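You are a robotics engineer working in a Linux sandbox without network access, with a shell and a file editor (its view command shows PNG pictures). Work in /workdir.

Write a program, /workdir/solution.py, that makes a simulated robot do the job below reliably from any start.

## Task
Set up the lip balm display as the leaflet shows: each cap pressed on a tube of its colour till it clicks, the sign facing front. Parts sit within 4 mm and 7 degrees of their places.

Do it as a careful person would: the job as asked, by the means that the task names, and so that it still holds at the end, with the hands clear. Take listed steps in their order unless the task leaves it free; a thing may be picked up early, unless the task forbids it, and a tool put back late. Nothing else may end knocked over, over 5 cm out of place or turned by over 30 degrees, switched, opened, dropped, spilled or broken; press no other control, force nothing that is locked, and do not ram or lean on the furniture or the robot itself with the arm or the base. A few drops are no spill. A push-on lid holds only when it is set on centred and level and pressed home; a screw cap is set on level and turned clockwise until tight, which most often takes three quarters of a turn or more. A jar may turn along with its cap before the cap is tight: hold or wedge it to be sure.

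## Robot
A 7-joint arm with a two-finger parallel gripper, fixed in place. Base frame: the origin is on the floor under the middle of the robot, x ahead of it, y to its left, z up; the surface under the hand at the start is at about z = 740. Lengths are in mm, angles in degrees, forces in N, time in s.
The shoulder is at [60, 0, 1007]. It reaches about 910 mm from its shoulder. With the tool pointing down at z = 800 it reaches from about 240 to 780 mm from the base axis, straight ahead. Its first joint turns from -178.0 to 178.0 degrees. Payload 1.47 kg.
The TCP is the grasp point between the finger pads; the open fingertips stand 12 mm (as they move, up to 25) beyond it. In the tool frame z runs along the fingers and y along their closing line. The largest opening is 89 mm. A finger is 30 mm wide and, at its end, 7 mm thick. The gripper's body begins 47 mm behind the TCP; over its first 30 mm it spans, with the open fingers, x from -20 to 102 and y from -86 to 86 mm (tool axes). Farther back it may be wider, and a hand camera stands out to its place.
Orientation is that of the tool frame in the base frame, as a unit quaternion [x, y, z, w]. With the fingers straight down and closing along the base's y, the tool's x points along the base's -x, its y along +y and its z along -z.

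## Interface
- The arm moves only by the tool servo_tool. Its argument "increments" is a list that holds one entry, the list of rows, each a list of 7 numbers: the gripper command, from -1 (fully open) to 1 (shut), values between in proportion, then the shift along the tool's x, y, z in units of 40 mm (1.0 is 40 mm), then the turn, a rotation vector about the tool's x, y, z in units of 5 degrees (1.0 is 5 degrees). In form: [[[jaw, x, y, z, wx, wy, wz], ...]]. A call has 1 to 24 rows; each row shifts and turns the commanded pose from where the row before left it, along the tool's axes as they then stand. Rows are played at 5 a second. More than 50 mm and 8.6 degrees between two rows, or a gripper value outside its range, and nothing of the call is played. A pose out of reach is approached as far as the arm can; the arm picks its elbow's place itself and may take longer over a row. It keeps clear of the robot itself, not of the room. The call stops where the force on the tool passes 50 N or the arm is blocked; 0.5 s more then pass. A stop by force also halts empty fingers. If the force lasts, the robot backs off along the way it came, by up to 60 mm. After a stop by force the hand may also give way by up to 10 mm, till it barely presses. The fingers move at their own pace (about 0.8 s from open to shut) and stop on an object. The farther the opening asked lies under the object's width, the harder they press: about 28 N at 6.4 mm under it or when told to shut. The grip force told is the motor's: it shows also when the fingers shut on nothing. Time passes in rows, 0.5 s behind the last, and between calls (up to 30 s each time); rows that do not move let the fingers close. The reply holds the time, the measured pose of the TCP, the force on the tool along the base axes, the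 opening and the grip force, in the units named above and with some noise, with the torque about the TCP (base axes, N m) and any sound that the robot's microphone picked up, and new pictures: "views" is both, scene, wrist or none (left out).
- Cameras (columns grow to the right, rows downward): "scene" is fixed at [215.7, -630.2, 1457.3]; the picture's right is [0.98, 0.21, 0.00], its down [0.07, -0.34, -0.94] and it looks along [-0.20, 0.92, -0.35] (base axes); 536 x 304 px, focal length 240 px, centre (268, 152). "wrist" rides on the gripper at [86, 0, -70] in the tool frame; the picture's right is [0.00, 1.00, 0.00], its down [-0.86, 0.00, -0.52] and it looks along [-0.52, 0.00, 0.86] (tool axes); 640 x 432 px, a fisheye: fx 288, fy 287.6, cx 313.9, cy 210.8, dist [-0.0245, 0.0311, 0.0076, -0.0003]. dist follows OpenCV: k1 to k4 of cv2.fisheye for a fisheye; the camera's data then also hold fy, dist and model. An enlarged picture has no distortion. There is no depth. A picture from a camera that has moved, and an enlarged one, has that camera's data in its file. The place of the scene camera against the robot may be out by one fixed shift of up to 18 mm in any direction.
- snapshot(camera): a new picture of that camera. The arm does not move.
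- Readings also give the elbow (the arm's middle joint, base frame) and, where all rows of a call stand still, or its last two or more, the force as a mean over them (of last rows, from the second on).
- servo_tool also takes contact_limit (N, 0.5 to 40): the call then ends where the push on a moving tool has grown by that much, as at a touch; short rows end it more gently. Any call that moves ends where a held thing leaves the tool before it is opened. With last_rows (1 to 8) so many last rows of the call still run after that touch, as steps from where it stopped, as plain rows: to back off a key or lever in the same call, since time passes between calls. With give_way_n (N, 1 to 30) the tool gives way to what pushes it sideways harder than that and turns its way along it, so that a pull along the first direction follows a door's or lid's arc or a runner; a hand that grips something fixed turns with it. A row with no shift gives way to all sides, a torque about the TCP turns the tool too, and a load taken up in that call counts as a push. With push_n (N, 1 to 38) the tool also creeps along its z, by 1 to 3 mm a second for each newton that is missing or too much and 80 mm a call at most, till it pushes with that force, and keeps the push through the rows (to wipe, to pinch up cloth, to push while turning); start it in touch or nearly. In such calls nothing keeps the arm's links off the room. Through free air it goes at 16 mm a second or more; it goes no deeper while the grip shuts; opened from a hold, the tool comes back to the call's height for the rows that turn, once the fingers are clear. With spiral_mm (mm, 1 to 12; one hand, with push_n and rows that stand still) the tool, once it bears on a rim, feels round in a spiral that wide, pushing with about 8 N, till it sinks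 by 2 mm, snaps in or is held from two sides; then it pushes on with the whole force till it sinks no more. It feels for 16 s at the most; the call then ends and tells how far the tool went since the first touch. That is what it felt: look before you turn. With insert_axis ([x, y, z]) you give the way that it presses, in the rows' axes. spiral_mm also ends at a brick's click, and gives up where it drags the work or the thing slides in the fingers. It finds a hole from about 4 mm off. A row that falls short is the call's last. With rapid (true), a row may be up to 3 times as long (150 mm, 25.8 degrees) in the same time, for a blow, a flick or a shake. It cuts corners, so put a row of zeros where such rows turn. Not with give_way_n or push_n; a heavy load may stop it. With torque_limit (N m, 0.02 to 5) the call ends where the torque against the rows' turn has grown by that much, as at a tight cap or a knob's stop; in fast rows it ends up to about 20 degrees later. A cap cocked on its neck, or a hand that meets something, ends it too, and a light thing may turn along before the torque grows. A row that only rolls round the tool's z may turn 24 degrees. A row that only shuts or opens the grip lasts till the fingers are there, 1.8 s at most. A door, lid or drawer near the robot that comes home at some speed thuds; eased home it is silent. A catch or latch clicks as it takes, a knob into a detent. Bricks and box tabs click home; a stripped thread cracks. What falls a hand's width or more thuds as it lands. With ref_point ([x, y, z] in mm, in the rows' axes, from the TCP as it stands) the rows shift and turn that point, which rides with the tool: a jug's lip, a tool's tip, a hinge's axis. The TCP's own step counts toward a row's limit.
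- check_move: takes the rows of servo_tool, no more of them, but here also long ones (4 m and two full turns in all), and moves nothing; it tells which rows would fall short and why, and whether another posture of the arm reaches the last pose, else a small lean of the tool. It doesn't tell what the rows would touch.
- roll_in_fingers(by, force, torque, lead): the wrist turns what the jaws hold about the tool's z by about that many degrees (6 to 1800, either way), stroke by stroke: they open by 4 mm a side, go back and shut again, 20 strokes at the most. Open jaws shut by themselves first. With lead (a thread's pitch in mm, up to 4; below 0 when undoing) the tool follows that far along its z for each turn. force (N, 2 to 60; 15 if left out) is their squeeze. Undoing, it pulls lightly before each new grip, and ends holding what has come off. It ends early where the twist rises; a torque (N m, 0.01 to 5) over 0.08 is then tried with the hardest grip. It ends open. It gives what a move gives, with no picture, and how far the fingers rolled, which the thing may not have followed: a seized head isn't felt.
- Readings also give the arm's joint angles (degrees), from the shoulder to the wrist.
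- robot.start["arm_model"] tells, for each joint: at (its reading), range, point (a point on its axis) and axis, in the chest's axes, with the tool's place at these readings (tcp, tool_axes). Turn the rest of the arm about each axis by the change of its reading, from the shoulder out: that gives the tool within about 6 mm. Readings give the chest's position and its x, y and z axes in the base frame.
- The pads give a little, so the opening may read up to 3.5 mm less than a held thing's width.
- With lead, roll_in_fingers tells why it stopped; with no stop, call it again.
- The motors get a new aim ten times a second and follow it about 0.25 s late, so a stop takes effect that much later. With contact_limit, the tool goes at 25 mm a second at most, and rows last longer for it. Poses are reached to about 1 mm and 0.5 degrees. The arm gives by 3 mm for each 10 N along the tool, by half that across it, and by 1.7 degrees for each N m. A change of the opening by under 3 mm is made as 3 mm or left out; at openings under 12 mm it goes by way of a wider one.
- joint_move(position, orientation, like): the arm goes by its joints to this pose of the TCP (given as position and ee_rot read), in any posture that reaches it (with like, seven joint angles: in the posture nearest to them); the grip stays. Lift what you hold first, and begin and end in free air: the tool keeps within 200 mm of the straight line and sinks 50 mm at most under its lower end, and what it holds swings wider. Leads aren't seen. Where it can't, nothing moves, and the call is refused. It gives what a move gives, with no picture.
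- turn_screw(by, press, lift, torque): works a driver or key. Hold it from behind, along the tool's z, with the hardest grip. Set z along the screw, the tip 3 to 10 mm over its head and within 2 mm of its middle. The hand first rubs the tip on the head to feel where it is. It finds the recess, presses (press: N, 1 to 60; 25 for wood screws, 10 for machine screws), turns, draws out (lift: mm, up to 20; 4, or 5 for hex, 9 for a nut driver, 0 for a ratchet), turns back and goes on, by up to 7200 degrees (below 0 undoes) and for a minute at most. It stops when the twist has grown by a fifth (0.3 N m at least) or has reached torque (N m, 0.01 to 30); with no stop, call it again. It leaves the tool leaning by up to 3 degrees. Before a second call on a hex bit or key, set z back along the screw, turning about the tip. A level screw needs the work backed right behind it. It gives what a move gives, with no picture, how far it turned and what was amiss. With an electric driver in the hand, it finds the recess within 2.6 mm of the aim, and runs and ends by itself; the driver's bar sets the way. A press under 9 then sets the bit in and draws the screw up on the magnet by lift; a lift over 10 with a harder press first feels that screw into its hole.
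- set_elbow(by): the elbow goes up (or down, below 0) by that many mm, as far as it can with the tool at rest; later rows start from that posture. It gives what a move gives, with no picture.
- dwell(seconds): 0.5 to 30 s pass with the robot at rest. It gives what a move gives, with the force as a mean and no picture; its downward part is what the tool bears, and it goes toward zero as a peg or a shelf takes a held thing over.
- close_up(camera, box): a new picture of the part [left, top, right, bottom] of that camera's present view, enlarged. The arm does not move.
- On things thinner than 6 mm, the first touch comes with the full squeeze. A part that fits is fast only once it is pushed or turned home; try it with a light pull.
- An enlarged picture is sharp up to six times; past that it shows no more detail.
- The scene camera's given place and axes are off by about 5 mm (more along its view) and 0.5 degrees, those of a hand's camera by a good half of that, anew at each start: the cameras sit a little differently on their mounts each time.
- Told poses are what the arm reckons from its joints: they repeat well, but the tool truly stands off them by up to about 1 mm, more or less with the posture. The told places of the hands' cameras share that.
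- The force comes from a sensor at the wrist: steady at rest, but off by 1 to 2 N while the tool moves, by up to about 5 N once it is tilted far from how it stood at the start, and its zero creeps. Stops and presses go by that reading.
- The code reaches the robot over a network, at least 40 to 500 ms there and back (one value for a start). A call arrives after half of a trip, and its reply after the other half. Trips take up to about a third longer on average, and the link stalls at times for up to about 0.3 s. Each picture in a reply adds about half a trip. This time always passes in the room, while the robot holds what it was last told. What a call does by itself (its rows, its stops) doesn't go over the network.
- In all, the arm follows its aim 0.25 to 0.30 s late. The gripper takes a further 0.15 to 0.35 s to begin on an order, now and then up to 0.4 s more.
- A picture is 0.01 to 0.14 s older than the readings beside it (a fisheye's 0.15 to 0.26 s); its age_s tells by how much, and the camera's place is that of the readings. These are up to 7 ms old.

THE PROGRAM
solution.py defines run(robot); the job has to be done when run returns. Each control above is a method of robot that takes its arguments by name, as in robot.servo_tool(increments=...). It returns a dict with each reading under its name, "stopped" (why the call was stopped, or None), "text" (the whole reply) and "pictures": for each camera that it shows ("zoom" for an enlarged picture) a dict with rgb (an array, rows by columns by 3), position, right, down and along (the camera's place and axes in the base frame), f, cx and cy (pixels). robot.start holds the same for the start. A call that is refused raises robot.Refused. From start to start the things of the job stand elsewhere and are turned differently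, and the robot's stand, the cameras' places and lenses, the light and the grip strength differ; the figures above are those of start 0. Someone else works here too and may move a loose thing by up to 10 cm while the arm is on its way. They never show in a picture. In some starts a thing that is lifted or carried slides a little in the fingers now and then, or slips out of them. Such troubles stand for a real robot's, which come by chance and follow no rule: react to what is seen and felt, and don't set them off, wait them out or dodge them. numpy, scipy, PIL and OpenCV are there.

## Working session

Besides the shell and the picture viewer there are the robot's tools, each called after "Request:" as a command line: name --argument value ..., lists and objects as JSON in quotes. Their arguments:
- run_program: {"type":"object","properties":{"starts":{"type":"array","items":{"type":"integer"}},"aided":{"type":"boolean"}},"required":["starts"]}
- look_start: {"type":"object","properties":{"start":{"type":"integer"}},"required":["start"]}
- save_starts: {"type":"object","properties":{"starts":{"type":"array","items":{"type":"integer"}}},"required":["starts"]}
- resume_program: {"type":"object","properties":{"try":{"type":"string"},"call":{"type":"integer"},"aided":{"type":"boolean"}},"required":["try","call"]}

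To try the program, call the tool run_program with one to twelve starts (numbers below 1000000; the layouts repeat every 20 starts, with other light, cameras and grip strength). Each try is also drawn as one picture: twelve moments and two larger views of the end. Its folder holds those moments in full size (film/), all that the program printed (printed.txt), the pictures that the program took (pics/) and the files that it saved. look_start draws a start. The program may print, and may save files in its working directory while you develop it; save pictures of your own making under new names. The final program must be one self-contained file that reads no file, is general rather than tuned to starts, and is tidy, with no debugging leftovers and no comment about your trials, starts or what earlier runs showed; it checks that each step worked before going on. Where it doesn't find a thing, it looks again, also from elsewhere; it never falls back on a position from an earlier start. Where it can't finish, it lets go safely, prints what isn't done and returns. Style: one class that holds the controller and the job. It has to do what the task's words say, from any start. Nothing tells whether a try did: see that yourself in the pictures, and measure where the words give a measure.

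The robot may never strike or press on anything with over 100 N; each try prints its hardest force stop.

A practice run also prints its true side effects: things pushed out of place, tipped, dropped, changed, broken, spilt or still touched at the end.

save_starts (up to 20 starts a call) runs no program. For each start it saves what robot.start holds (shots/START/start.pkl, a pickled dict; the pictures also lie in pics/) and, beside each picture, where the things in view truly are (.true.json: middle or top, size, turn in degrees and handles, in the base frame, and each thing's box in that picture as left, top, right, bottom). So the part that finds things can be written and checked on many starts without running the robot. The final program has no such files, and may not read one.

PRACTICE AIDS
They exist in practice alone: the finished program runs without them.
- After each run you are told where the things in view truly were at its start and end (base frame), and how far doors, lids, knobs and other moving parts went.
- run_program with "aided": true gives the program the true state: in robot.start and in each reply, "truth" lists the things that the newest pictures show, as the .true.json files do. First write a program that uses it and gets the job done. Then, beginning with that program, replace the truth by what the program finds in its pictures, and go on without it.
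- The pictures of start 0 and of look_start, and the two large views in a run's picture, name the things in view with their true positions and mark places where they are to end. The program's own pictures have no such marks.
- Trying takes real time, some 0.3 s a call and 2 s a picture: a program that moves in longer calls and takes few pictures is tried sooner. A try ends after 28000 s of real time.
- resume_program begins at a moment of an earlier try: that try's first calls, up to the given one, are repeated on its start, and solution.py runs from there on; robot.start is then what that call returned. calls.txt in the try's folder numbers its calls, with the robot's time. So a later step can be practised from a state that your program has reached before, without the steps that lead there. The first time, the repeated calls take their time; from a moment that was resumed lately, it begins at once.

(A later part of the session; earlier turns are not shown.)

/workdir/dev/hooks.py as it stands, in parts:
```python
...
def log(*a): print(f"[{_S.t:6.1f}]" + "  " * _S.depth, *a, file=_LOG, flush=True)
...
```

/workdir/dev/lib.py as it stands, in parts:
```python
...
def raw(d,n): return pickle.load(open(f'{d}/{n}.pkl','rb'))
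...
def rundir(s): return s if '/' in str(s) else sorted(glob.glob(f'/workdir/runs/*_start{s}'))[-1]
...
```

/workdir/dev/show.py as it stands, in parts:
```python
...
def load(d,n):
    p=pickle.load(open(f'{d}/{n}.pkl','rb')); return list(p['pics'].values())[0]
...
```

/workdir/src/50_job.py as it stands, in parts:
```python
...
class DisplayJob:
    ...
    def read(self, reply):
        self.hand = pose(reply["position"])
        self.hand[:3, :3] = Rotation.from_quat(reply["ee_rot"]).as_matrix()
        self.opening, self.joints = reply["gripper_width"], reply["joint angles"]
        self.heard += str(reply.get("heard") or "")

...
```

```bash
cd /workdir && cat src/20_shapes.py src/30_vision.py
```

```text
# ---------------------------------------------------------------- shapes of the parts

def ring(centre, radius, count):
    """Points, tangents and outward normals of a level circle."""
    out = np.array([along(a) for a in np.arange(count) * 360.0 / count])
    return np.asarray(centre) + radius * out, np.cross(UP, out), out


def segment(a, b, count):
    a, b = np.asarray(a, float), np.asarray(b, float)
    return a + np.outer((np.arange(count) + 0.5) / count, b - a), np.tile(unit(b - a), (count, 1))


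def polyline(corners, spacing):
    return [segment(a, b, max(3, int(np.linalg.norm(np.subtract(a, b)) / spacing)))
            for a, b in zip(corners, corners[1:])]


def round_edges(rings, sides, eye):
    """Visible edges of a turned part; rings are (radius, z, faces), faces being 'side',
    'top' (all round, seen from above), 'foot' (from below) or 'far' (the half turned away)."""
    edges = []
    for radius, z, faces in rings:
        points, tangents, out = ring((0, 0, z), radius, 36)
        near = ((eye - points) * out).sum(1) > 0
        seen = (("side" in faces) & near | ("far" in faces and eye[2] > z) & ~near
                | ("top" in faces and eye[2] > z) | ("foot" in faces and eye[2] < z))
        edges.append((points[seen], tangents[seen]))
    distance = np.hypot(*eye[:2])
    for radius, low, high, count in sides:
        if distance > radius and distance > 0.1 * abs(eye[2]):
            for side in (-1, 1):
                foot = radius * along(heading(eye) + side * np.degrees(np.arccos(radius / distance)))
                edges.append(segment(foot + low * UP, foot + high * UP, count))
    return edges


def box_edges(low, high, eye, counts):
    """Visible edges of a box, with counts points on those along x, y and z."""
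    limits, edges = np.array([low, high], float), []
    for axis in range(3):
        others = [(axis + 1) % 3, (axis + 2) % 3]
        for sides in ((0, 0), (0, 1), (1, 0), (1, 1)):
            ends = limits.copy()
            ends[:, others] = limits[sides, others]
            if ((eye - ends[0])[others] * (2 * np.array(sides) - 1) > 0).any():
                edges.append(segment(ends[0], ends[1], counts[axis]))
    return edges


def stand_edges(eye):
    edges = [ring((x, y, z), TUBE_HOLE, 20)[:2] for x in COLUMNS.values() for y, z in ROWS.values()]
    (wide, deep, top), low = np.array(SIZE["stand"]) / (2, 2, 1), ROWS["front"][1]
    square = POST_HOLE * np.array([(-1, -1, 0), (1, -1, 0), (1, 1, 0), (-1, 1, 0), (-1, -1, 0)])
    for side in (-1, 1):
        edges += polyline(square + (side * POST_X, POST_Y, top), 2.4)
        if side * eye[0] < wide:
            edges += polyline([(side * wide, STEP_Y, top), (side * wide, deep, top)], 5)
            edges += polyline([(side * wide, -deep, low), (side * wide, -45, low)], 5)
    if eye[1] < deep:
        edges += polyline([(-wide, deep, top), (wide, deep, top)], 5)
    if eye[1] > -deep:
        edges += polyline([(-wide, -deep, low), (wide, -deep, low)], 5)
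    return edges


def post_edges(eye):
    half, top, lip, back = 6.82, SIZE["post"][2] - 0.2, 2.2, 1.0
    edges = [(points, tangents) for points, tangents in box_edges((-half, -half, 0), (half, half, top), eye, (10, 10, 14))
             if points[0, 2] < top]
    if eye[2] > top:
        corners = [(back, lip), (half, lip), (half, half), (-half, half)]
        corners += [(x, -y) for x, y in corners[::-1]] + corners[:1]
        edges += polyline([(x, y, top) for x, y in corners], 1.3)
    if eye[0] > half:
        edges += [segment((half, y, top - SLOT_DEPTH), (half, y, top), 8) for y in (-lip, lip)]
    return edges


def outline(kind, eye):
    """Points and tangents of the edges that show from eye, all in the part's frame."""
    wide, deep, top = np.array(SIZE[kind]) / (2, 2, 1)
    if kind == "tube":
        edges = round_edges([(7.4, 0.3, "side foot"), (wide, 8.5, "side"), (6.75, SHOULDER_OF_TUBE, "side"),
                             (6.0, top, "top")], [(wide, 9, 47, 14), (6.75, 52, 61, 5)], eye)
    elif kind == "cap":
        edges = round_edges([(wide, 0, "side foot"), (wide - 0.1, top - 0.7, "far" if eye[2] > top else "side")],
                            [(wide, 1, top - 2, 8)], eye)
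    elif kind == "post":
        edges = post_edges(eye)
    elif kind == "sign":
        edges = box_edges((-wide, -deep, 0), (wide, deep, top), eye, (24, 5, 14) if abs(eye[1]) > 30 else (12, 14, 5))
    elif kind == "stand":
        edges = stand_edges(eye)
    else:
        edges = box_edges((-wide, -deep, 0), (wide, deep, top), eye, (16, 12, 2))
    return np.vstack([e[0] for e in edges]), np.vstack([e[1] for e in edges])


def skin(kind, colour, eye):
    """The colour of the part's faces that show from eye, and points on them, in its frame."""
    wide, deep, top = np.array(SIZE[kind]) / (2, 2, 1)
    if kind == "stand":
        columns = [-82, -58, -22, 22, 58, 82]
        return "brown", np.vstack([grid(columns, [-12, 25, 63], [top]), grid(columns, [-58], [ROWS["front"][1]])])
    if kind in HOLDERS.values():
        return colour, grid(np.linspace(8 - wide, wide - 8, 7), np.linspace(6 - deep, deep - 6, 3), [top])
    if kind == "sign" and abs(eye[1]) > 30:
        return "mint" if eye[1] < 0 else "wood", grid(span(55, 22), [0], [20, 40, 62])
    if kind == "sign":
        return "wood", grid(span(55, 11), [0], [top])
    flank = np.array([0.85 * wide * along(heading(eye) + a) for a in (-50, -15, 15, 50)])
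    if kind == "post":
        return "wood", np.vstack([flank + z * UP for z in (30, 50, 70, 90, 110)])
    faces = [ring((0, 0, top), 0.55 * wide, 8)[0]] if eye[2] > top else []
    if np.hypot(*eye[:2]) > 0.35 * abs(eye[2] - top) or not faces:
        faces += [flank + z * UP for z in ((24, 34, 44) if kind == "tube" else (4, 9, 14))]
    return colour, np.vstack(faces)


def fingertip(opening):
    return FINGERTIP - 13.0 * (opening / FULL_OPENING) ** 3


def finger_boxes(opening):
    """The boxes (low, high) of the fingers and their links in the tool frame."""
    half, reach, boxes = opening / 2, fingertip(opening), []
    for x, inner, outer, near, far in ((15.5, 0.0, 7.5, -45, 0), (11, 7, 14, -50, -18), (18, 0, 28, -72, -40)):
        boxes += [((-x, half + inner, reach + near), (x, half + outer, reach + far)),
                  ((-x, -half - outer, reach + near), (x, -half - inner, reach + far))]
    return boxes + [((-40, -56, -150), (40, 56, -47))]


def box_of(part, place=None):
    """The part's box: (pose, low, high)."""
    wide, deep, top = np.array(SIZE[part.kind]) / (2, 2, 1)
    return part.pose if place is None else place, np.array([-wide, -deep, 0]), np.array([wide, deep, top])


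def corners_of(box):
    return apply(box[0], grid(*zip(box[1], box[2])))


def distance(points, box):
    local = apply(inverse(box[0]), points)
    return np.linalg.norm(local - np.clip(local, box[1], box[2]), axis=-1)


def middle_of(part, place=None):
    return apply(part.pose if place is None else place, (0, 0, SIZE[part.kind][2] / 2))


def standing(part):
    return lean_of(part.pose) < 45


def lying(part):
    return 45 <= lean_of(part.pose) < 135


def laid(kind):
    """From a level frame on the ground under a lying part's middle, x along the part, to the part's frame."""
    return pose((-SIZE[kind][2] / 2, 0, SIZE[kind][0] / 2), (0, 90, 0))


def end_for_end(part):
    return part.pose @ pose((0, 0, SIZE[part.kind][2]), (180, 0, 0))


def ground_under(part):
    wide, _, top = SIZE[part.kind]
    return middle_of(part) - (wide if lying(part) else top) / 2 * UP

# ---------------------------------------------------------------- pictures

def table_colour(rgb):
    """The colour of the bare table, which serves as white."""
    pixels = rgb[::3, ::3].reshape(-1, 3) + 1.0
    tint = np.log(pixels[:, ::2] / pixels[:, 1:2])
    white, limit = np.array([0.05, -0.08]), 0.2
    for _ in range(4):
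        grey = (np.linalg.norm(tint - white, axis=1) < limit) & (pixels[:, 1] > np.median(pixels[:, 1]))
        if grey.sum() < 50:
            return np.full(3, pixels[:, 1].mean())
        white, limit = np.median(tint[grey], 0), 0.08
    return np.median(pixels[grey], 0)


def make_view(picture, mount, white, hand, opening, parts=()):
    """A picture with its camera's pose put right by mount, and the boxes of what may block its view."""
    left, _, right = np.linalg.svd(np.array([picture["right"], picture["down"], picture["along"]]).T)
    told = pose(picture["position"])
    told[:3, :3] = left @ right
    return SimpleNamespace(
        told=told, camera=told @ mount, hand=hand, cache={}, parts=[box_of(part) for part in parts],
        fingers=[(hand, low, high) for low, high in finger_boxes(opening)],
        focal=np.array([picture["f"], picture.get("fy", picture["f"])]),
        centre=np.array([picture["cx"], picture["cy"]]), fisheye=picture.get("dist"),
        rgb=picture["rgb"], image=(picture["rgb"] / white).astype(np.float32))


def project(view, points, camera=None):
    camera = view.camera if camera is None else camera
    local = (np.asarray(points, float) - camera[:3, 3]) @ camera[:3, :3]
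    if view.fisheye is None:
        return local[..., :2] / np.maximum(local[..., 2:], 1.0) * view.focal + view.centre
    angle = np.arctan2(np.linalg.norm(local[..., :2], axis=-1, keepdims=True), local[..., 2:])
    bent = angle * (1 + sum(k * np.minimum(angle, 1.4) ** (2 * i + 2) for i, k in enumerate(view.fisheye)))
    return unit(local[..., :2]) * bent * view.focal + view.centre


def pixels_per_mm(view, point):
    return view.focal[0] / np.linalg.norm(np.asarray(point) - view.camera[:3, 3])


def sample(image, pixels, outside=0.0):
    """The image at an array of pixels (..., 2)."""
    flat = pixels.reshape(-1, 2).astype(np.float32)
    rows = np.resize(flat, (len(flat) // 1024 + 1, 1024, 2))
    values = cv2.remap(image, rows, None, cv2.INTER_LINEAR, borderValue=(outside,) * 4)
    return values.reshape(-1, *image.shape[2:])[:len(flat)].reshape(*pixels.shape[:-1], *image.shape[2:])


def inside(view, points):
    pixels = project(view, points)
    return ((pixels > 4) & (pixels < np.array(view.image.shape[1::-1]) - 5)).all(1)


def hidden(view, points, middle):
    """Which points lie outside the picture, or behind the hand or a part other than that at middle."""
    blocked = ~inside(view, points)
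    for place, low, high in view.fingers + [box for box in view.parts if distance(middle, box) > 4]:
        eye = apply(inverse(place), view.camera[:3, 3])
        rays = (apply(inverse(place), points) - eye)[:, None]
        crossings = (np.array([low, high]) - eye) / np.where(abs(rays) < 1e-9, 1e-9, rays)
        enters, leaves = crossings.min(1).max(1), crossings.max(1).min(1)
        blocked |= (enters < leaves) & (enters < 0.97) & (leaves > 0)
    return blocked


def colour_map(view, colour):
    """1 where the picture has that colour."""
    if "hsv" not in view.cache:
        view.cache["hsv"] = cv2.split(cv2.cvtColor(cv2.GaussianBlur(view.image, (0, 0), 0.8), cv2.COLOR_RGB2HSV))
    if colour not in view.cache:
        hue, strength, value = view.cache["hsv"]

        def tint(low, high, least, most=1.0):
            return (hue > low) & (hue < high) & (strength > least) & (strength <= most) & (value > 0.1)
        masks = {"mint": lambda: tint(112, 172, 0.13), "rose": lambda: tint(305, 356, 0.12),
                 "honey": lambda: tint(37, 62, 0.53) | tint(42, 62, 0.3),
                 "wood": lambda: tint(29, 50, 0.24, 0.6), "brown": lambda: tint(12, 31, 0.33),
                 "blue": lambda: tint(190, 240, 0.2), "table": lambda: (strength < 0.14) & (value > 0.3)}
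        view.cache[colour] = masks[colour]().astype(np.float32)
    return view.cache[colour]


def edge_map(view, blur):
    """How strongly an edge runs through each pixel, as (cos, sin) of twice its normal's angle."""
    blur = max(0.7, round(blur * 2) / 2)
    if blur not in view.cache:
        smooth = cv2.GaussianBlur(view.image, (0, 0), 0.6 * blur)
        scale = 0.3 * blur / (smooth.mean(2, keepdims=True) + 0.2)
        gx, gy = cv2.Sobel(smooth, -1, 1, 0) * scale, cv2.Sobel(smooth, -1, 0, 1) * scale
        tensor = cv2.GaussianBlur(np.dstack([(gx * gx - gy * gy).sum(2), (2 * gx * gy).sum(2),
                                             (gx * gx + gy * gy).sum(2)]), (0, 0), 0.6 * blur)
        size = np.sqrt(tensor[..., 2:])
        view.cache[blur] = np.ascontiguousarray(tensor[..., :2] / (size + 1e-4) / (size + 0.15))
    return view.cache[blur]


def seen_edges(view, part, place):
    """The part's outline at that place: its points in its own frame and in the base frame, and
    their normals in the picture."""
    local, tangents = outline(part.kind, apply(inverse(place), view.camera[:3, 3]))
    keep = local[:, 2] >= part.sunk
    local, tangents = local[keep], tangents[keep]
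    points = apply(place, local)
    run = unit(project(view, apply(place, local + 0.2 * tangents)) - project(view, points))
    return local, points, run[:, ::-1] * (1, -1)


def colour_share(view, part, place, shifts):
    """How much of the part's skin shows its colour, for each shift of the place."""
    colour, points = skin(part.kind, part.colour, apply(inverse(place), view.camera[:3, 3]))
    points = apply(place, points)
    visible = ~hidden(view, points, middle_of(part, place))
    if abs(shifts).max() < 12 and visible.sum() > 2:
        points = points[visible]
    return sample(colour_map(view, colour), project(view, points + shifts[:, None])).mean(1)


def scan(view, part, places, shifts, step, count):
    """The count best (score, pose) among all shifts of the places, well apart from one another."""
    found = []
    for place in places:
        middle = shifts.mean(0)
        place, moves = shifted(place, middle), shifts - middle
        colours = colour_share(view, part, place, moves)
        likely = np.argsort(-colours)[:2500]
        likely = likely[colours[likely] > 0.3]
        if not len(likely):
            continue
        _, points, normals = seen_edges(view, part, place)
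        thin = slice(None, None, max(1, len(points) // 100))
        if count == 1:
            thin = ~hidden(view, points, middle_of(part, place))
        doubled = np.stack([normals[:, 0] ** 2 - normals[:, 1] ** 2, 2 * normals.prod(1)], 1)[thin]
        edges = edge_map(view, 0.6 * step * pixels_per_mm(view, points.mean(0)))
        fits = (sample(edges, project(view, points[thin] + moves[likely, None])) * doubled).sum(2).mean(1)
        scores = fits + 0.3 * colours[likely]
        for _ in range(count):
            best = scores.argmax()
            if scores[best] > 0:
                found.append((scores[best], shifted(place, moves[likely[best]])))
            scores[np.linalg.norm(moves[likely] - moves[likely[best]], axis=1) < 3 * step] = 0
    return sorted(found, key=lambda item: -item[0])[:count]


def match_edges(view, part, place, reach):
    """For the outline's visible points: the nearest clear edge within reach (mm) in the picture."""
    local, points, normals = seen_edges(view, part, place)
    visible = ~hidden(view, points, middle_of(part, place))
    local, points, normals = local[visible], points[visible], normals[visible]
    scale = pixels_per_mm(view, apply(place, local.mean(0)) if len(local) else place[:3, 3])
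    reach = max(reach * scale, 1.5)
    steps = span(reach + 2, 0.5)
    pixels = project(view, points)
    across = normals[:, None, None] * steps[:, None, None]
    beside = (normals[:, ::-1] * (1, -1))[:, None, None] * span(1.5, 0.75)[:, None]
    profile = sample(view.image, pixels[:, None, None] + across + beside, np.nan).mean(2)
    rise = np.linalg.norm(profile[:, 4:] - profile[:, :-4], axis=2)
    rise = np.nan_to_num(rise / (profile.mean(2).mean(1, keepdims=True) + 0.2))
    before, here, after = rise[:, :-2], rise[:, 1:-1], rise[:, 2:]
    offsets = steps[3:-3] + 0.25 * (before - after) / np.minimum(before - 2 * here + after, -1e-9)
    peaks = (here >= before) & (here > after) & (here > 0.045)
    merit = np.where(peaks, np.minimum(here, 0.5) ** 0.7 * np.exp(-np.where(peaks, offsets / reach, 0) ** 2), 0)
    best = (np.arange(len(local)), merit.argmax(1))
    found = peaks[best]
    offset = np.where(found, offsets[best], np.inf)
    return SimpleNamespace(local=local[found], normals=normals[found], weight=np.minimum(here[best][found] / 0.2, 1),
                           pixels=pixels[found] + normals[found] * offset[found, None], scale=scale,
                           share=(abs(offset) < max(0.9, 0.3 * scale)).sum() / max(len(local), 28))


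def edge_errors(view, matches, place, camera=None):
    """How far (mm) the outline lies from the edges that were matched."""
    apart = project(view, apply(place, matches.local), camera) - matches.pixels
    return (apart * matches.normals).sum(1) / matches.scale


def refine(view, part, place, play, frame=None, reaches=(2.0, 1.2, 0.7, 0.5)):
    """Fits the pose to the picture's edges. play tells how far it may shift along and turn about
    the axes of frame (by default, level axes at its own origin). Returns pose and quality."""
    frame = pose(place[:3, 3]) if frame is None else frame
    within, play, change = inverse(frame) @ place, np.asarray(play, float), np.zeros(6)

    def placed(by):
        return frame @ pose(*np.split(by * play, 2)) @ within
    for reach in reaches:
        matches = match_edges(view, part, placed(change), reach)
        if len(matches.local) < 8:
            return place, 0.0
        for _ in range(3):
            errors = edge_errors(view, matches, placed(change))
            slopes = np.stack([(edge_errors(view, matches, placed(change + 1e-3 * axis)) - errors) / 1e-3
                               for axis in np.eye(6)], 1)
            weights = matches.weight / (1 + (errors / max(0.3 * reach, 0.4 / matches.scale)) ** 2) / 0.3 ** 2
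            change -= np.linalg.solve(slopes.T * weights @ slopes + np.eye(6), slopes.T * weights @ errors + change)
    place = placed(change)
    matches = match_edges(view, part, place, reaches[-1])
    colour = colour_share(view, part, place, np.zeros((1, 3)))[0]
    return place, matches.share * min(1.0, 0.4 + colour)


def locate(view, part, places, shifts, step, play, frame=None, count=3):
    """The best (pose, quality) of the part among all shifts of the places."""
    fits = [refine(view, part, place, play, frame, (1.2 * step, 0.7 * step, 0.7, 0.5))
            for _, place in scan(view, part, places, shifts, step, count)]
    return max(fits, key=lambda fit: fit[1], default=(places[0], 0.0))


def calibrate(views, stand):
    """The camera's true pose in its told frame, and the stand's pose, from views on all sides."""
    matches = []
    for view in views:
        place, quality = locate(view, stand, [stand.pose @ upright((0, 0, 0), a) for a in span(3, 1.5)],
                                grid(span(16, 2), span(16, 2), [0]), 2, (5, 5, 5, 0.5, 0.5, 3), count=2)
        if quality > 0.5:
            matches.append((view, match_edges(view, stand, place, 0.5), place))
    if len(matches) < 3 or max(gap(m[2], matches[0][2]) for m in matches) > 16:
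        return None

    def unpack(x):
        return pose(x[:3], x[3:6]), stand.pose @ upright((x[6], x[7], 0), x[8])

    def errors(x):
        mount, place = unpack(x)
        return np.concatenate([edge_errors(view, found, place, view.told @ mount) for view, found, _ in matches]
                              + [x[:6] * (0.2, 0.2, 0.2, 2, 2, 2)])
    result = least_squares(errors, np.zeros(9), loss="soft_l1", f_scale=0.5)
    return unpack(result.x) if np.median(abs(result.fun)) < 0.5 else None


def on_level(view, pixel, level):
    """The point at that height which shows at a pixel of the fisheye's picture."""
    offset = (np.asarray(pixel) - view.centre) / view.focal
    angle = bent = np.linalg.norm(offset)
    for _ in range(5):
        angle = bent / (1 + sum(k * angle ** (2 * i + 2) for i, k in enumerate(view.fisheye)))
    ray = view.camera[:3, :3] @ np.append(unit(offset) * np.sin(angle), np.cos(angle))
    return view.camera[:3, 3] + ray * (level - view.camera[2, 3]) / min(ray[2], -0.05)


def blobs(view, colour, least, most):
    """The patches of that colour within the arm's reach and of a size (mm) between least and most,
    as points a little over the table."""
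    _, _, stats, middles = cv2.connectedComponentsWithStats(colour_map(view, colour).astype(np.uint8))
    spots = [(on_level(view, middle, TABLE + 30), np.sqrt(stat[4])) for stat, middle in zip(stats[1:], middles[1:])
             if stat[4] > 8]
    return [spot for spot, size in spots
            if least < size / pixels_per_mm(view, spot) < most and 150 < np.linalg.norm((spot - SHOULDER)[:2]) < 840]


def ground_share(view, colour, point, *radii):
    """How much of the level rings round the point shows that colour."""
    points = np.vstack([ring(point, radius, 24)[0] for radius in radii])
    return sample(colour_map(view, colour), project(view, points)).mean()


def hollowness(view, part, end):
    """How dark an end of the part (0 its foot, 1 its top) looks, as does a cap's mouth or a post's slot."""
    wide, _, top = SIZE[part.kind]
    facing = wide / 2 * along(heading(apply(inverse(part.pose), view.camera[:3, 3])))
    face, flank = [sample(view.image, project(view, apply(part.pose, points))).mean(1) for points in (
        grid(span(4.5, 0.75), span(4.5, 0.75), [end * top]), facing + grid([0], [0], top / 2 + span(4, 1)))]
    if part.kind == "cap":
        return 1 - np.median(face) / np.median(flank)
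    return 1 - np.percentile(face, 8) / np.percentile(face, 70)
```

```bash
cd /workdir && ls runs | tail -8; ls runs/022_start44 | head -20; for s in 44 45 47; do echo == $s; grep -n "move from\|set_down \|grip \[" runs/022_start$s/log.txt | cut -c1-330 | head -14; done
```

```text
021_start40
021_start41
021_start42
021_start43
022_start44
022_start45
022_start47
022_start48
calls.txt
film
film.png
fits.pkl
log.txt
nogrip.pkl
pics
printed.txt
solution.py
v001.pkl
v002.pkl
v003.pkl
v004.pkl
v005.pkl
v006.pkl
v007.pkl
v008.pkl
v009.pkl
v010.pkl
v011.pkl
== 44
381:[ 197.6]       grip [291. 312. 768.] roll 62 pitch 62*1 open 25.0 cost 0.0 strain 3.3
383:[ 203.8]       grip [291. 312. 768.] roll 62 pitch 62*1 open 25.0 cost 0.0 strain 3.3
386:[ 216.5]     set_down 58 strain 1.4 [399.9 114.5 740. ] yaw -161.4 lean 0.0 roll 0 pitch 28*-1
393:[ 237.7]     grip [400. 114. 800.] roll -0 pitch 0*0 open 25.0 cost 0.0 strain 0.0
396:[ 242.3]     grip [398. 114. 800.] roll 0 pitch 0*0 open 25.0 cost 0.0 strain 0.0
1779:[ 675.9]       grip [358. 359. 763.] roll 87 pitch 0*0 open 70.5 cost 4.0 strain 3.3
1784:[ 679.2]       grip [359. 358. 763.] roll 87 pitch 0*0 open 70.5 cost 4.0 strain 2.1
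1789:[ 691.2]     set_down 36 strain 0.0 [254.8 298.9 747.6] yaw -38.1 lean 90.0 roll 0 pitch 0*-1
1797:[ 721.2]       grip [295. 267. 768.] roll 87 pitch 0*0 open 25.0 cost 1 strain 0.4
1799:[ 724.8]       grip [297. 267. 768.] roll 86 pitch 0*0 open 25.0 cost 1 strain 0.4
1802:[ 736.5]     set_down 72 strain 4.6 [459.4 114.6 740. ] yaw 56.0 lean 0.0 roll -42 pitch 90*1
1808:[ 761.2]     grip [459. 115. 800.] roll 5 pitch 0*0 open 25.0 cost 0.0 strain 0.0
1811:[ 769.8]     grip [460. 115. 800.] roll 5 pitch 0*0 open 25.0 cost 0.0 strain 0.0
1841:[ 832.4]   move from [ 335.6  182.1 1079.2] yaw 33.6 lean 150.1 to [430.2 230.  909.7] yaw -37.6 lean 180.0 at [408.4 217.4 947.1] yaw -21.3 lean 173.1 over -277 [87.8, 73.8, -108.6, 108.9, -111.0, -94.7, 175.3] [121.0, 274.9, 1105.0] time_s: 832.4 position: [408.4, 217.4, 947.1] ee_rot: [0.981, -0.184, 0.059, 0.01] wrist_f
== 45
258:[ 178.8]       grip [352. 337. 771.] roll 72 pitch 48*1 open 25.0 cost 0.0 strain 2.7
260:[ 184.1]       grip [351. 338. 771.] roll 71 pitch 48*1 open 25.0 cost 0.0 strain 2.7
263:[ 197.0]     set_down 64 strain 2.2 [234.5 375.9 740. ] yaw -74.9 lean 0.0 roll -38 pitch 42*-1
269:[ 221.8]     grip [235. 376. 800.] roll 5 pitch 0*0 open 25.0 cost 0.0 strain 0.0
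271:[ 227.0]     grip [237. 373. 800.] roll 6 pitch 0*0 open 25.0 cost 0.0 strain 0.0
460:[ 334.2]       grip [380. 373. 768.] roll 131 pitch 0*0 open 25.0 cost 1 strain 1.9
464:[ 339.6]       grip [380. 373. 767.] roll 131 pitch 0*0 open 25.0 cost 1 strain 1.8
467:[ 351.8]     set_down 44 strain 0.3 [558.4 234.6 747.7] yaw 132.2 lean 90.0 roll 71 pitch 0*1
476:[ 385.8]       grip [588. 202. 770.] roll 69 pitch 10*-1 open 25.0 cost 0.0 strain 0.8
478:[ 389.8]       grip [590. 203. 770.] roll 69 pitch 10*-1 open 25.0 cost 0.0 strain 0.8
481:[ 402.3]     set_down 72 strain 4.1 [369.4 346.4 740. ] yaw 8.2 lean 0.0 roll 42 pitch 80*1
487:[ 425.4]     grip [369. 346. 800.] roll -5 pitch 0*0 open 25.0 cost 0.0 strain 0.0
489:[ 431.7]     grip [372. 347. 800.] roll -5 pitch 0*0 open 25.0 cost 0.0 strain 0.0
1477:[ 746.1]     grip [457. 114. 771.] roll -7 pitch 0*0 open 25.0 cost 0.0 strain 0.0
== 47
807:[ 265.4]     grip [ 351. -191.  852.] roll -3 pitch 0*0 open 25.0 cost 0.0 strain 0.0
812:[ 276.2]     grip [ 349. -191.  852.] roll -3 pitch 0*0 open 25.0 cost 0.0 strain 0.0
1273:[ 412.3]       grip [ 459. -114.  768.] roll -32 pitch 0*0 open 25.0 cost 1 strain 4.0
1275:[ 418.4]       grip [ 460. -114.  767.] roll -32 pitch 0*0 open 25.0 cost 1 strain 4.3
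1278:[ 429.2]     set_down 72 strain 4.6 [497.4  33.7 740. ] yaw -35.6 lean 0.0 roll 42 pitch 90*1
1284:[ 451.0]     grip [497.  34. 800.] roll -5 pitch 0*0 open 25.0 cost 0.0 strain 0.0
1287:[ 458.0]     grip [497.  34. 800.] roll -3 pitch 0*0 open 25.0 cost 0.0 strain 0.0
3066:[ 859.5]       grip [ 278. -247.  768.] roll 88 pitch 0*0 open 25.0 cost 1 strain 0.5
3069:[ 861.9]       grip [ 278. -246.  767.] roll 88 pitch 0*0 open 25.0 cost 1 strain 0.5
3072:[ 872.8]     set_down 48 strain 0.3 [ 207.1 -272.8  748. ] yaw 50.0 lean 90.0 roll 67 pitch 0*1
3086:[ 913.5]       grip [ 220. -255.  770.] roll -109 pitch 10*-1 open 25.0 cost 0.0 strain 3.8
3089:[ 916.9]       grip [ 221. -255.  770.] roll -110 pitch 10*-1 open 25.0 cost 0.0 strain 3.8
3092:[ 927.5]     set_down 72 strain 3.3 [526.3 -69.  742.2] yaw -48.6 lean 16.0 roll 41 pitch 64*1
3098:[ 949.0]     grip [528. -71. 770.] roll -5 pitch 0*0 open 25.0 cost 0.0 strain 0.0
```

```bash
cd /workdir && python - <<'E'
import pickle, numpy as np
s=pickle.load(open('shots/0/start.pkl','rb'))
print(s.keys())
import pprint; pprint.pprint(s['arm_model'])
E
cat dev/dr.py dev/sum.py dev/ed.py dev/v.py dev/lib.py
```

```text
dict_keys(['stopped', 'text', 'time_s', 'position', 'ee_rot', 'wrist_force', 'moment', 'gripper_width', 'grip_force', 'joint angles', 'elbow', 'chest position', 'chest axes', 'pictures', 'arm_model'])
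{'at': [46.97, 2.34, 0.34, 99.93, 0.02, 77.72, -132.66],
 'axis': [[0.0, 0.0, 1.0],
          [-0.731, 0.6824, 0.0],
          [0.0279, 0.0298, 0.9992],
          [-0.735, 0.6781, 0.0002],
          [0.6625, 0.7183, -0.2125],
          [-0.735, 0.6781, 0.0005],
          [-0.0003, 0.0005, -1.0]],
 'point': [[60.0, 0.0, 0.0],
           [60.0, 0.0, 0.0],
           [68.2, 8.7, 292.8],
           [103.7, 47.3, 290.6],
           [341.8, 305.4, 293.6],
           [341.8, 305.4, 293.6],
           [393.3, 361.3, 196.6]],
 'range': [[-175.0, 175.0],
           [-116.0, 118.0],
           [-175.0, 175.0],
           [-3.0, 181.0],
           [-175.0, 175.0],
           [-95.0, 178.0],
           [-175.0, 175.0]],
 'slides': [False, False, False, False, False, False, False],
 'tcp': [393.3, 361.4, 46.8],
 'tool_axes': [[-1.0, 0.0006, 0.0003],
               [0.0006, 1.0, 0.0005],
               [-0.0003, 0.0005, -1.0]]}
# drop outcomes
import re,sys,glob
for d in sorted(sum([glob.glob(f'runs/{p}*') for p in sys.argv[1:]],[])):
    print('==',d); L=open(d+'/log.txt').read().splitlines(); n=0; prev=''; seen=set(); loc=''
    for l in L:
        t=re.sub(r'\s+',' ',l)
        if 'DROPPED' in l or 'left the tool |' in l: n=0; seen=set(); print(t[:110]); continue
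        if re.search(r'loc v.*q (0\.[7-9]|1\.)',l): loc=t
        if re.search(r'set_down|!!|move from|hollowness.* 0\.|> look_at_ends|grip ',l) and 'on purpose' not in l:
            k=re.sub(r'[-\d.]+','',t)
            if k==prev or ('move from' in l or '!!' in l) and k in seen: continue
            prev=k; seen.add(k); n+=1
            if n<14:
                if 'grip' in l and loc and 'stand' not in loc: print('     ',loc[:130]); loc=''
                print('   ',t[:260 if 'move from' in l else 130])
# per run: pecks, presses, setbacks, stand shift
import re,sys,glob
for d in sorted(sum([glob.glob(f'runs/{p}*') for p in sys.argv[1:]],[])):
    L=open(d+'/log.txt').read().splitlines(); out=[]; mode=None
    for l in L:
        m=re.search(r'> (\w+) ?(.*) call',l)
        if m:
            mode=m.group(1)
            if mode=='find_hole': out.append([kind,0])
            if mode=='press_home': out.append(['!',0])
            if mode=='set_in': kind=[k for k in ('tube','cap','post','sign') if k in m.group(2)][0][0]
        elif 'contact_limit' in l and mode in('find_hole','press_home'): out[-1][1]+=1
    first=[l for l in L if 'do_step' in l]
    print(d[5:],' '.join(f'{k}{n}' for k,n in out),'| stock',first[0].split()[-1] if first else '-','|',L[-1])
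    for l in L:
        if 'move from' in l or 'left the tool |' in l or 'thud' in l: print('     ',re.sub(r'\s+',' ',l)[:520])
def sub(p,a,b):
    s=open(p).read(); assert s.count(a)>=1,(p,a); open(p,'w').write(s.replace(a,b))
def between(p,a,b,new):
    s=open(p).read(); i=s.index(a); j=s.index(b,i) if b else len(s); open(p,'w').write(s[:i]+new+s[j:])
V='src/30_vision.py'; J='src/50_job.py'; P='src/40_plan.py'; H='src/10_head.py'; S='src/20_shapes.py'; D='dev/hooks.py'
# usage: v.py START:n,n,n [START:n ...] [size]   -> dev/out.png with the fits drawn
exec(open('/workdir/dev/lib.py').read())
ims=[];size=500
for a in sys.argv[1:]:
    if ':' not in a: size=int(a); continue
    s,ns=a.split(':'); F=raw(rundir(s),'fits')
    for n in ns.split(','):
        v=lv(s,n); im=draw(v,[(Part(k,c,sunk=su),P) for tag,m,k,c,su,P,q in F if m==int(n) and q>0.35])
        cv2.putText(im,f'{s[-8:]}:{n}',(8,24),0,0.8,(0,255,255),2); ims.append(im)
sheet(ims,3 if len(ims)!=4 else 2,size)
import pickle,glob,time,sys,os
for f in sorted(glob.glob('/workdir/src/*.py')): exec(compile(open(f).read(),f,'exec'))
np.set_printoptions(precision=2,suppress=True,linewidth=200)
def Part(kind,colour=None,pose=None,sunk=0): return SimpleNamespace(kind=kind,colour=colour,pose=pose,sunk=sunk)
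def raw(d,n): return pickle.load(open(f'{d}/{n}.pkl','rb'))
def getview(d,n,mount=np.eye(4),white=None):
    r=raw(d,n); pic=list(r['pics'].values())[0]; H=pose(r['p']); H[:3,:3]=r['R']
    if white is None: white=table_colour(pic['rgb'])
    return make_view(pic,mount,white,H,r['o']['gripper_width'])
def rundir(s): return s if '/' in str(s) else sorted(glob.glob(f'/workdir/runs/*_start{s}'))[-1]
def lv(d,n):
    r=raw(rundir(d),f'v{int(n):03d}'); rgb=cv2.imdecode(r.pop('png'),1)[...,::-1]
    return SimpleNamespace(**r,rgb=rgb,image=(rgb/r['white']).astype(np.float32),cache={})
def draw(view,items,im=None):
    im=np.clip(view.image[...,::-1]*150,0,255).astype(np.uint8).copy() if im is None else im
    for part,place in items:
        _,P,_=seen_edges(view,part,place); h=hidden(view,P,middle_of(part,place))
        for a,k in zip(project(view,P),h):
            if abs(a).max()<5000: cv2.circle(im,tuple(np.round(a*8).astype(int)),8,(255,128,0) if k else (0,0,255),-1,cv2.LINE_AA,shift=3)
    return im
def sheet(ims,k=3,size=640,name='/workdir/dev/out.png'):
    ims=[cv2.copyMakeBorder(i,0,max(0,640-i.shape[0]),0,max(0,640-i.shape[1]),0) for i in ims]
    ims=[cv2.resize(i,(size,size),interpolation=cv2.INTER_AREA) for i in ims]
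    k=min(k,len(ims))
    while len(ims)%k: ims.append(ims[0]*0)
    cv2.imwrite(name,np.vstack([np.hstack(ims[i:i+k]) for i in range(0,len(ims),k)]))
def desc(P): return f'{P[:3,3].round(2)} yaw {heading(P[:3,0]):.2f} lean {lean_of(P):.2f}'
```

```bash
cd /workdir && python - <<'E'
import re
for s in (44,45,47,48):
    L=open(f'runs/022_start{s}/log.txt').read().splitlines()
    print('==',s)
    for i,l in enumerate(L):
        if ('DROPPED' in l or '> take_stock' in l or '> do_step' in l or '!!' in l or '> stand_up' in l) and 'on purpose' not in l:
            t=re.sub(r'\s+',' ',l)
            if '!!' in l and '!!' in L[i-1]: continue
            print(i,t[:100])
E
```

```text
== 44
11 [ 37.1] > take_stock call 21
54 [ 79.6] > do_step mint tube of the back row call 47
62 [ 107.6] DROPPED tube [422.2 239.5 809.1] yaw -62.9 lean 0.1
66 [ 111.3] > do_step mint tube of the back row call 63
71 [ 118.6] > take_stock call 67
377 [ 177.4] > stand_up tube call 108
407 [ 266.8] > do_step rose tube of the back row call 146
414 [ 288.4] DROPPED tube [417.9 300. 807.3] yaw -15.8 lean 0.2
418 [ 292.1] > do_step rose tube of the back row call 161
423 [ 299.9] > take_stock call 165
788 [ 380.5] > stand_up tube call 218
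797 [ 397.4] !! the tube is not where it was
801 [ 400.4] > do_step rose tube of the back row call 227
806 [ 409.1] > take_stock call 231
1253 [ 539.9] > do_step honey tube of the back row call 308
1260 [ 563.6] DROPPED tube [456. 326.9 806.6] yaw -79.5 lean 0.1
1264 [ 567.3] > do_step honey tube of the back row call 323
1270 [ 576.3] > take_stock call 328
1774 [ 659.3] > stand_up tube call 380
1793 [ 710.7] > stand_up tube call 399
1822 [ 796.8] > do_step mint cap of the back row call 439
1831 [ 818.4] DROPPED cap [429.8 229.1 854.6] yaw 22.3 lean 0.3
1835 [ 821.7] > do_step mint cap of the back row call 454
1841 [ 832.4] !! a move fell short (out of reach)
1843 [ 834.8] > do_step mint cap of the back row call 461
1847 [ 838.4] !! a move fell short (out of reach)
1850 [ 840.9] > do_step mint cap of the back row call 465
1856 [ 849.4] !! a move fell short (out of reach)
1858 [ 851.8] > do_step mint cap of the back row call 472
1862 [ 855.4] !! a move fell short (out of reach)
1865 [ 857.9] > do_step mint cap of the back row call 476
1871 [ 866.7] !! a move fell short (out of reach)
1875 [ 868.7] !! a move fell short (out of reach)
1880 [ 873.1] !! a move fell short (out of reach)
1885 [ 877.6] !! a move fell short (out of reach)
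1890 [ 882.1] !! a move fell short (out of reach)
1895 [ 886.5] !! a move fell short (out of reach)
1900 [ 890.9] !! a move fell short (out of reach)
== 45
12 [ 42.7] > take_stock call 24
49 [ 76.5] > do_step mint tube of the back row call 46
55 [ 100.9] DROPPED tube [438.1 269. 806.7] yaw -74.6 lean 0.2
59 [ 104.8] > do_step mint tube of the back row call 59
65 [ 113.6] > take_stock call 64
253 [ 156.2] > stand_up tube call 98
282 [ 254.2] > do_step rose tube of the back row call 136
289 [ 276.3] DROPPED tube [407.7 356. 803.9] yaw -6.4 lean 0.1
293 [ 280.4] > do_step rose tube of the back row call 151
298 [ 288.5] > take_stock call 155
454 [ 319.4] > stand_up tube call 173
471 [ 371.2] > stand_up tube call 194
500 [ 456.8] > do_step honey tube of the back row call 232
507 [ 480.0] DROPPED tube [456.2 367. 807.1] yaw -52.2 lean 0.3
511 [ 483.8] > do_step honey tube of the back row call 247
517 [ 493.0] > take_stock call 252
1007 [ 623.1] > do_step mint cap of the back row call 322
1015 [ 647.1] DROPPED cap [475.7 177.4 815.5] yaw 28.1 lean 0.2
1019 [ 651.5] > do_step mint cap of the back row call 337
1024 [ 659.3] > take_stock call 341
1479 [ 758.2] > stand_up cap call 401
1495 [ 807.0] > stand_up cap call 421
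1499 [ 820.2] !! a move fell short (out of reach)
1503 [ 822.8] > do_step mint cap of the back row call 428
1507 [ 826.4] !! a move fell short (out of reach)
1510 [ 829.0] > do_step mint cap of the back row call 432
1516 [ 838.5] !! a move fell short (out of reach)
1518 [ 841.2] > do_step mint cap of the back row call 439
1522 [ 845.0] !! a move fell short (out of reach)
1525 [ 847.6] > do_step mint cap of the back row call 443
1531 [ 856.9] !! a move fell short (out of reach)
1535 [ 859.1] !! a move fell short (out of reach)
1540 [ 863.9] !! a move fell short (out of reach)
1545 [ 868.8] !! a move fell short (out of reach)
1550 [ 873.6] !! a move fell short (out of reach)
1555 [ 878.3] !! a move fell short (out of reach)
1560 [ 883.1] !! a move fell short (out of reach)
== 47
11 [ 35.0] > take_stock call 21
63 [ 126.5] > do_step mint tube of the back row call 83
70 [ 153.4] DROPPED tube [ 392. -242.3 812.5] yaw -22.1 lean 0.3
74 [ 156.8] > do_step mint tube of the back row call 97
80 [ 164.7] > take_stock call 102
825 [ 296.9] > do_step rose tube of the back row call 186
832 [ 316.1] DROPPED tube [ 410.8 -189.9 807.6] yaw 55.4 lean 0.3
836 [ 319.6] > do_step rose tube of the back row call 201
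842 [ 327.3] > take_stock call 206
1267 [ 397.4] > stand_up tube call 260
1298 [ 482.6] > do_step honey tube of the back row call 299
1305 [ 502.9] DROPPED tube [ 400. -136.9 790.1] yaw 40.3 lean 0.3
1309 [ 506.5] > do_step honey tube of the back row call 314
1315 [ 514.4] > take_stock call 319
2134 [ 662.3] > do_step mint cap of the back row call 407
2143 [ 682.3] DROPPED cap [ 355.3 -272.1 830.2] yaw 36.9 lean 0.3
2147 [ 685.9] > do_step mint cap of the back row call 422
2153 [ 693.6] > take_stock call 427
3053 [ 825.0] > stand_up cap call 500
3076 [ 889.3] > stand_up cap call 527
3116 [ 990.2] > do_step rose cap of the back row call 580
3125 [1008.1] DROPPED cap [ 386. -282.5 845.6] yaw 22.7 lean 0.3
3129 [1011.3] > do_step rose cap of the back row call 595
3136 [1021.0] > take_stock call 601
3761 [1142.7] > do_step honey cap of the back row call 665
3770 [1161.2] DROPPED cap [ 323.1 -355.9 786. ] yaw 7.5 lean 0.3
3774 [1165.7] > do_step honey cap of the back row call 680
3781 [1177.5] > take_stock call 686
4530 [1314.1] > stand_up cap call 752
4534 [1324.4] !! a move fell short (out of reach)
4538 [1326.6] > do_step honey cap of the back row call 756
4545 [1337.1] > take_stock call 762
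5564 [1499.7] > stand_up cap call 832
5568 [1519.0] !! a move fell short (out of reach)
5572 [1521.2] > do_step honey cap of the back row call 836
5579 [1531.2] > take_stock call 842
6572 [1678.5] > stand_up cap call 913
6576 [1699.4] !! a move fell short (out of reach)
6580 [1701.7] > do_step honey cap of the back row call 917
6587 [1711.6] > take_stock call 923
7557 [1880.3] > stand_up cap call 993
7561 [1906.2] !! a move fell short (out of reach)
7565 [1908.5] > do_step honey cap of the back row call 997
7572 [1918.7] > take_stock call 1003
8444 [2094.6] > stand_up cap call 1075
8448 [2117.8] !! a move fell short (out of reach)
8454 [2119.5] !! a move fell short (out of reach)
8459 [2123.5] !! a move fell short (out of reach)
8464 [2127.5] !! a move fell short (out of reach)
8469 [2131.5] !! a move fell short (out of reach)
8474 [2135.5] !! a move fell short (out of reach)
8479 [2139.5] !! a move fell short (out of reach)
== 48
11 [ 33.7] > take_stock call 21
32 [ 56.4] > do_step mint tube of the back row call 36
38 [ 77.7] DROPPED tube [436.6 283.4 812.1] yaw 56.5 lean 0.0
42 [ 81.1] > do_step mint tube of the back row call 49
49 [ 91.6] > take_stock call 54
266 [ 136.7] > stand_up tube call 87
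285 [ 191.3] > stand_up tube call 107
314 [ 278.9] > do_step rose tube of the back row call 147
320 [ 297.1] DROPPED tube [302.2 319.8 782.4] yaw -1.1 lean 0.2
326 [ 301.1] > do_step rose tube of the back row call 161
332 [ 311.1] > take_stock call 165
644 [ 412.8] > do_step honey tube of the back row call 226
651 [ 433.7] DROPPED tube [331.3 306. 789. ] yaw 27.2 lean 0.1
655 [ 437.7] > do_step honey tube of the back row call 241
662 [ 449.0] > take_stock call 246
964 [ 544.6] > do_step mint cap of the back row call 301
972 [ 563.4] DROPPED cap [452.8 200.2 835.6] yaw 22.1 lean 0.1
976 [ 567.0] > do_step mint cap of the back row call 315
982 [ 576.6] > take_stock call 319
1392 [ 664.9] > stand_up cap call 368
1412 [ 713.8] > stand_up cap call 391
1451 [ 829.0] > do_step rose cap of the back row call 444
1460 [ 848.1] DROPPED cap [448.2 203.6 840.7] yaw 17.1 lean 0.3
1464 [ 851.9] > do_step rose cap of the back row call 459
1471 [ 862.2] > take_stock call 464
1789 [ 943.9] !! the cap can't be gripped where it is
1792 [ 947.1] > do_step rose cap of the back row call 510
1799 [ 958.5] > take_stock call 515
2122 [1043.3] !! the cap can't be gripped where it is
2125 [1046.4] > do_step rose cap of the back row call 563
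2131 [1057.1] > take_stock call 567
2444 [1132.9] !! the cap can't be gripped where it is
2447 [1136.0] > do_step rose cap of the back row call 612
2454 [1147.8] > take_stock call 617
2769 [1222.3] !! the cap can't be gripped where it is
2772 [1225.6] > do_step rose cap of the back row call 661
2779 [1237.2] > take_stock call 666
3126 [1327.6] !! the cap can't be gripped where it is
```

```bash
cd /workdir && cat > dev/stock.py <<'E'
# usage: stock.py RUNDIR LINE : what one take_stock (starting at that log line) found
exec(open('/workdir/dev/lib.py').read())
import re
d=rundir(sys.argv[1]); L=open(d+'/log.txt').read().splitlines(); i=int(sys.argv[2]); j=i+1
ind=lambda l: len(l[8:])-len(l[8:].lstrip())
while j<len(L) and ind(L[j])>ind(L[i]): j+=1
vs=sorted({int(m.group(1)) for l in L[i:j] if (m:=re.search(r' v(\d+)',l))})
print('views',vs[0],vs[-1])
T={}
for n in range(vs[0],vs[-1]+1):
    for t in raw(d,f'v{n:03d}')['truth']: T[t['name']]=t
for t in T.values():
    if t['tilt']>10 or len(sys.argv)>4: print('  TRUE',t['name'],t['centre'],t['tilt'],t['yaw'])
thr=float(sys.argv[3]) if len(sys.argv)>3 else 0.6
for l in L[i:j]:
    m=re.search(r'lean (\S+) q (\S+)',l)
    if m and float(m.group(1))>45 and float(m.group(2))>thr: print(re.sub(r'\s+',' ',l)[9:130])
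E
python dev/stock.py 44 423 0.62; python dev/stock.py 45 517 0.62
```

```text
views 82 128
loc v99 tube rose [400.1 325.3 747.7] yaw 59.5 lean 90.0 q 0.69 err [ 1.3 1.4 -0.3] tilt 90 yaw 149.0
loc v125 tube rose [401.8 326. 747.7] yaw 59.8 lean 90.0 q 0.71 err [ 3. 2. -0.3] tilt 90 yaw 149.0
views 99 144
  TRUE honey lip balm [496.0, 396.0, 748.0] 90 -103.0
loc v113 tube honey [467.2 401.9 747.7] yaw -12.9 lean 90.0 q 0.73 err [ 1.7 -1. -0.3] tilt 90 yaw -103.0
loc v113 tube honey [462.3 399.8 755.6] yaw -12.1 lean 90.0 q 0.78 err [-3.2 -2.8 7.7] tilt 90 yaw -103.0
loc v113 tube honey [456.8 397.9 765.6] yaw 167.2 lean 90.0 q 0.75 err [-8.8 -5. 17.6] tilt 90 yaw -103.0
loc v129 tube honey [467.4 401.8 747.7] yaw -13.3 lean 90.0 q 0.71 err [ 1.8 -1.3 -0.3] tilt 90 yaw -103.0
loc v136 tube honey [469.2 402.1 747.7] yaw -13.0 lean 90.0 q 0.64 err [ 3.7 -0.9 -0.3] tilt 90 yaw -103.0
```

```bash
cd /workdir && sed -n 788,800p runs/022_start44/log.txt | cut -c1-200; python dev/v.py 44:99,125,129,130,131 45:113,129,136 420; python - <<'E'
exec(open('/workdir/dev/lib.py').read())
for n in (99,125,129,130,131):
    print(n,[ (t['name'],t['centre'],t['tilt']) for t in raw(rundir(44),f'v{n:03d}')['truth'] if 'rose lip' in t['name']])
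E
```

```text
[ 380.5]     loc v125 tube rose [338.2 282.5 799.6] yaw -120.3 lean 90.0 q 0.58 err [-29.1  12.4  51.6] tilt 90 yaw 149.0
[ 380.5]   > stand_up tube call 218
[ 380.5]     > free_spots call 218
[ 388.0]       > lift_elbow call 220
[ 394.8]     > pick tube   call 223
[ 394.8]       grip none
[ 394.8]       grip none
[ 397.4]       loc v131 tube rose [ 25.4  18.3 747.6] yaw -144.2 lean 90.0 q 0.00 
[ 397.4]       loc v131 tube rose [ 25.4  18.3 777.6] yaw -144.2 lean 90.0 q 0.00 
[ 397.4]       loc v131 tube rose [ 25.4  18.3 799.6] yaw -144.2 lean 90.0 q 0.00 
[ 397.4]       !! the tube is not where it was
[ 397.4]     !! the tube is not where it was
[ 397.4]   !! the tube is not where it was
99 [('rose lip balm', [383.0, 297.0, 748.0], 90), ('rose lip balm', [385.0, 464.0, 776.0], 0)]
125 [('rose lip balm', [383.0, 297.0, 748.0], 90), ('rose lip balm', [385.0, 464.0, 776.0], 0)]
129 [('rose lip balm', [383.0, 297.0, 748.0], 90), ('rose lip balm', [385.0, 464.0, 776.0], 0)]
130 [('rose lip balm', [383.0, 297.0, 748.0], 90), ('rose lip balm', [385.0, 464.0, 776.0], 0)]
131 [('rose lip balm', [383.0, 297.0, 748.0], 90), ('rose lip balm', [385.0, 464.0, 776.0], 0)]
```

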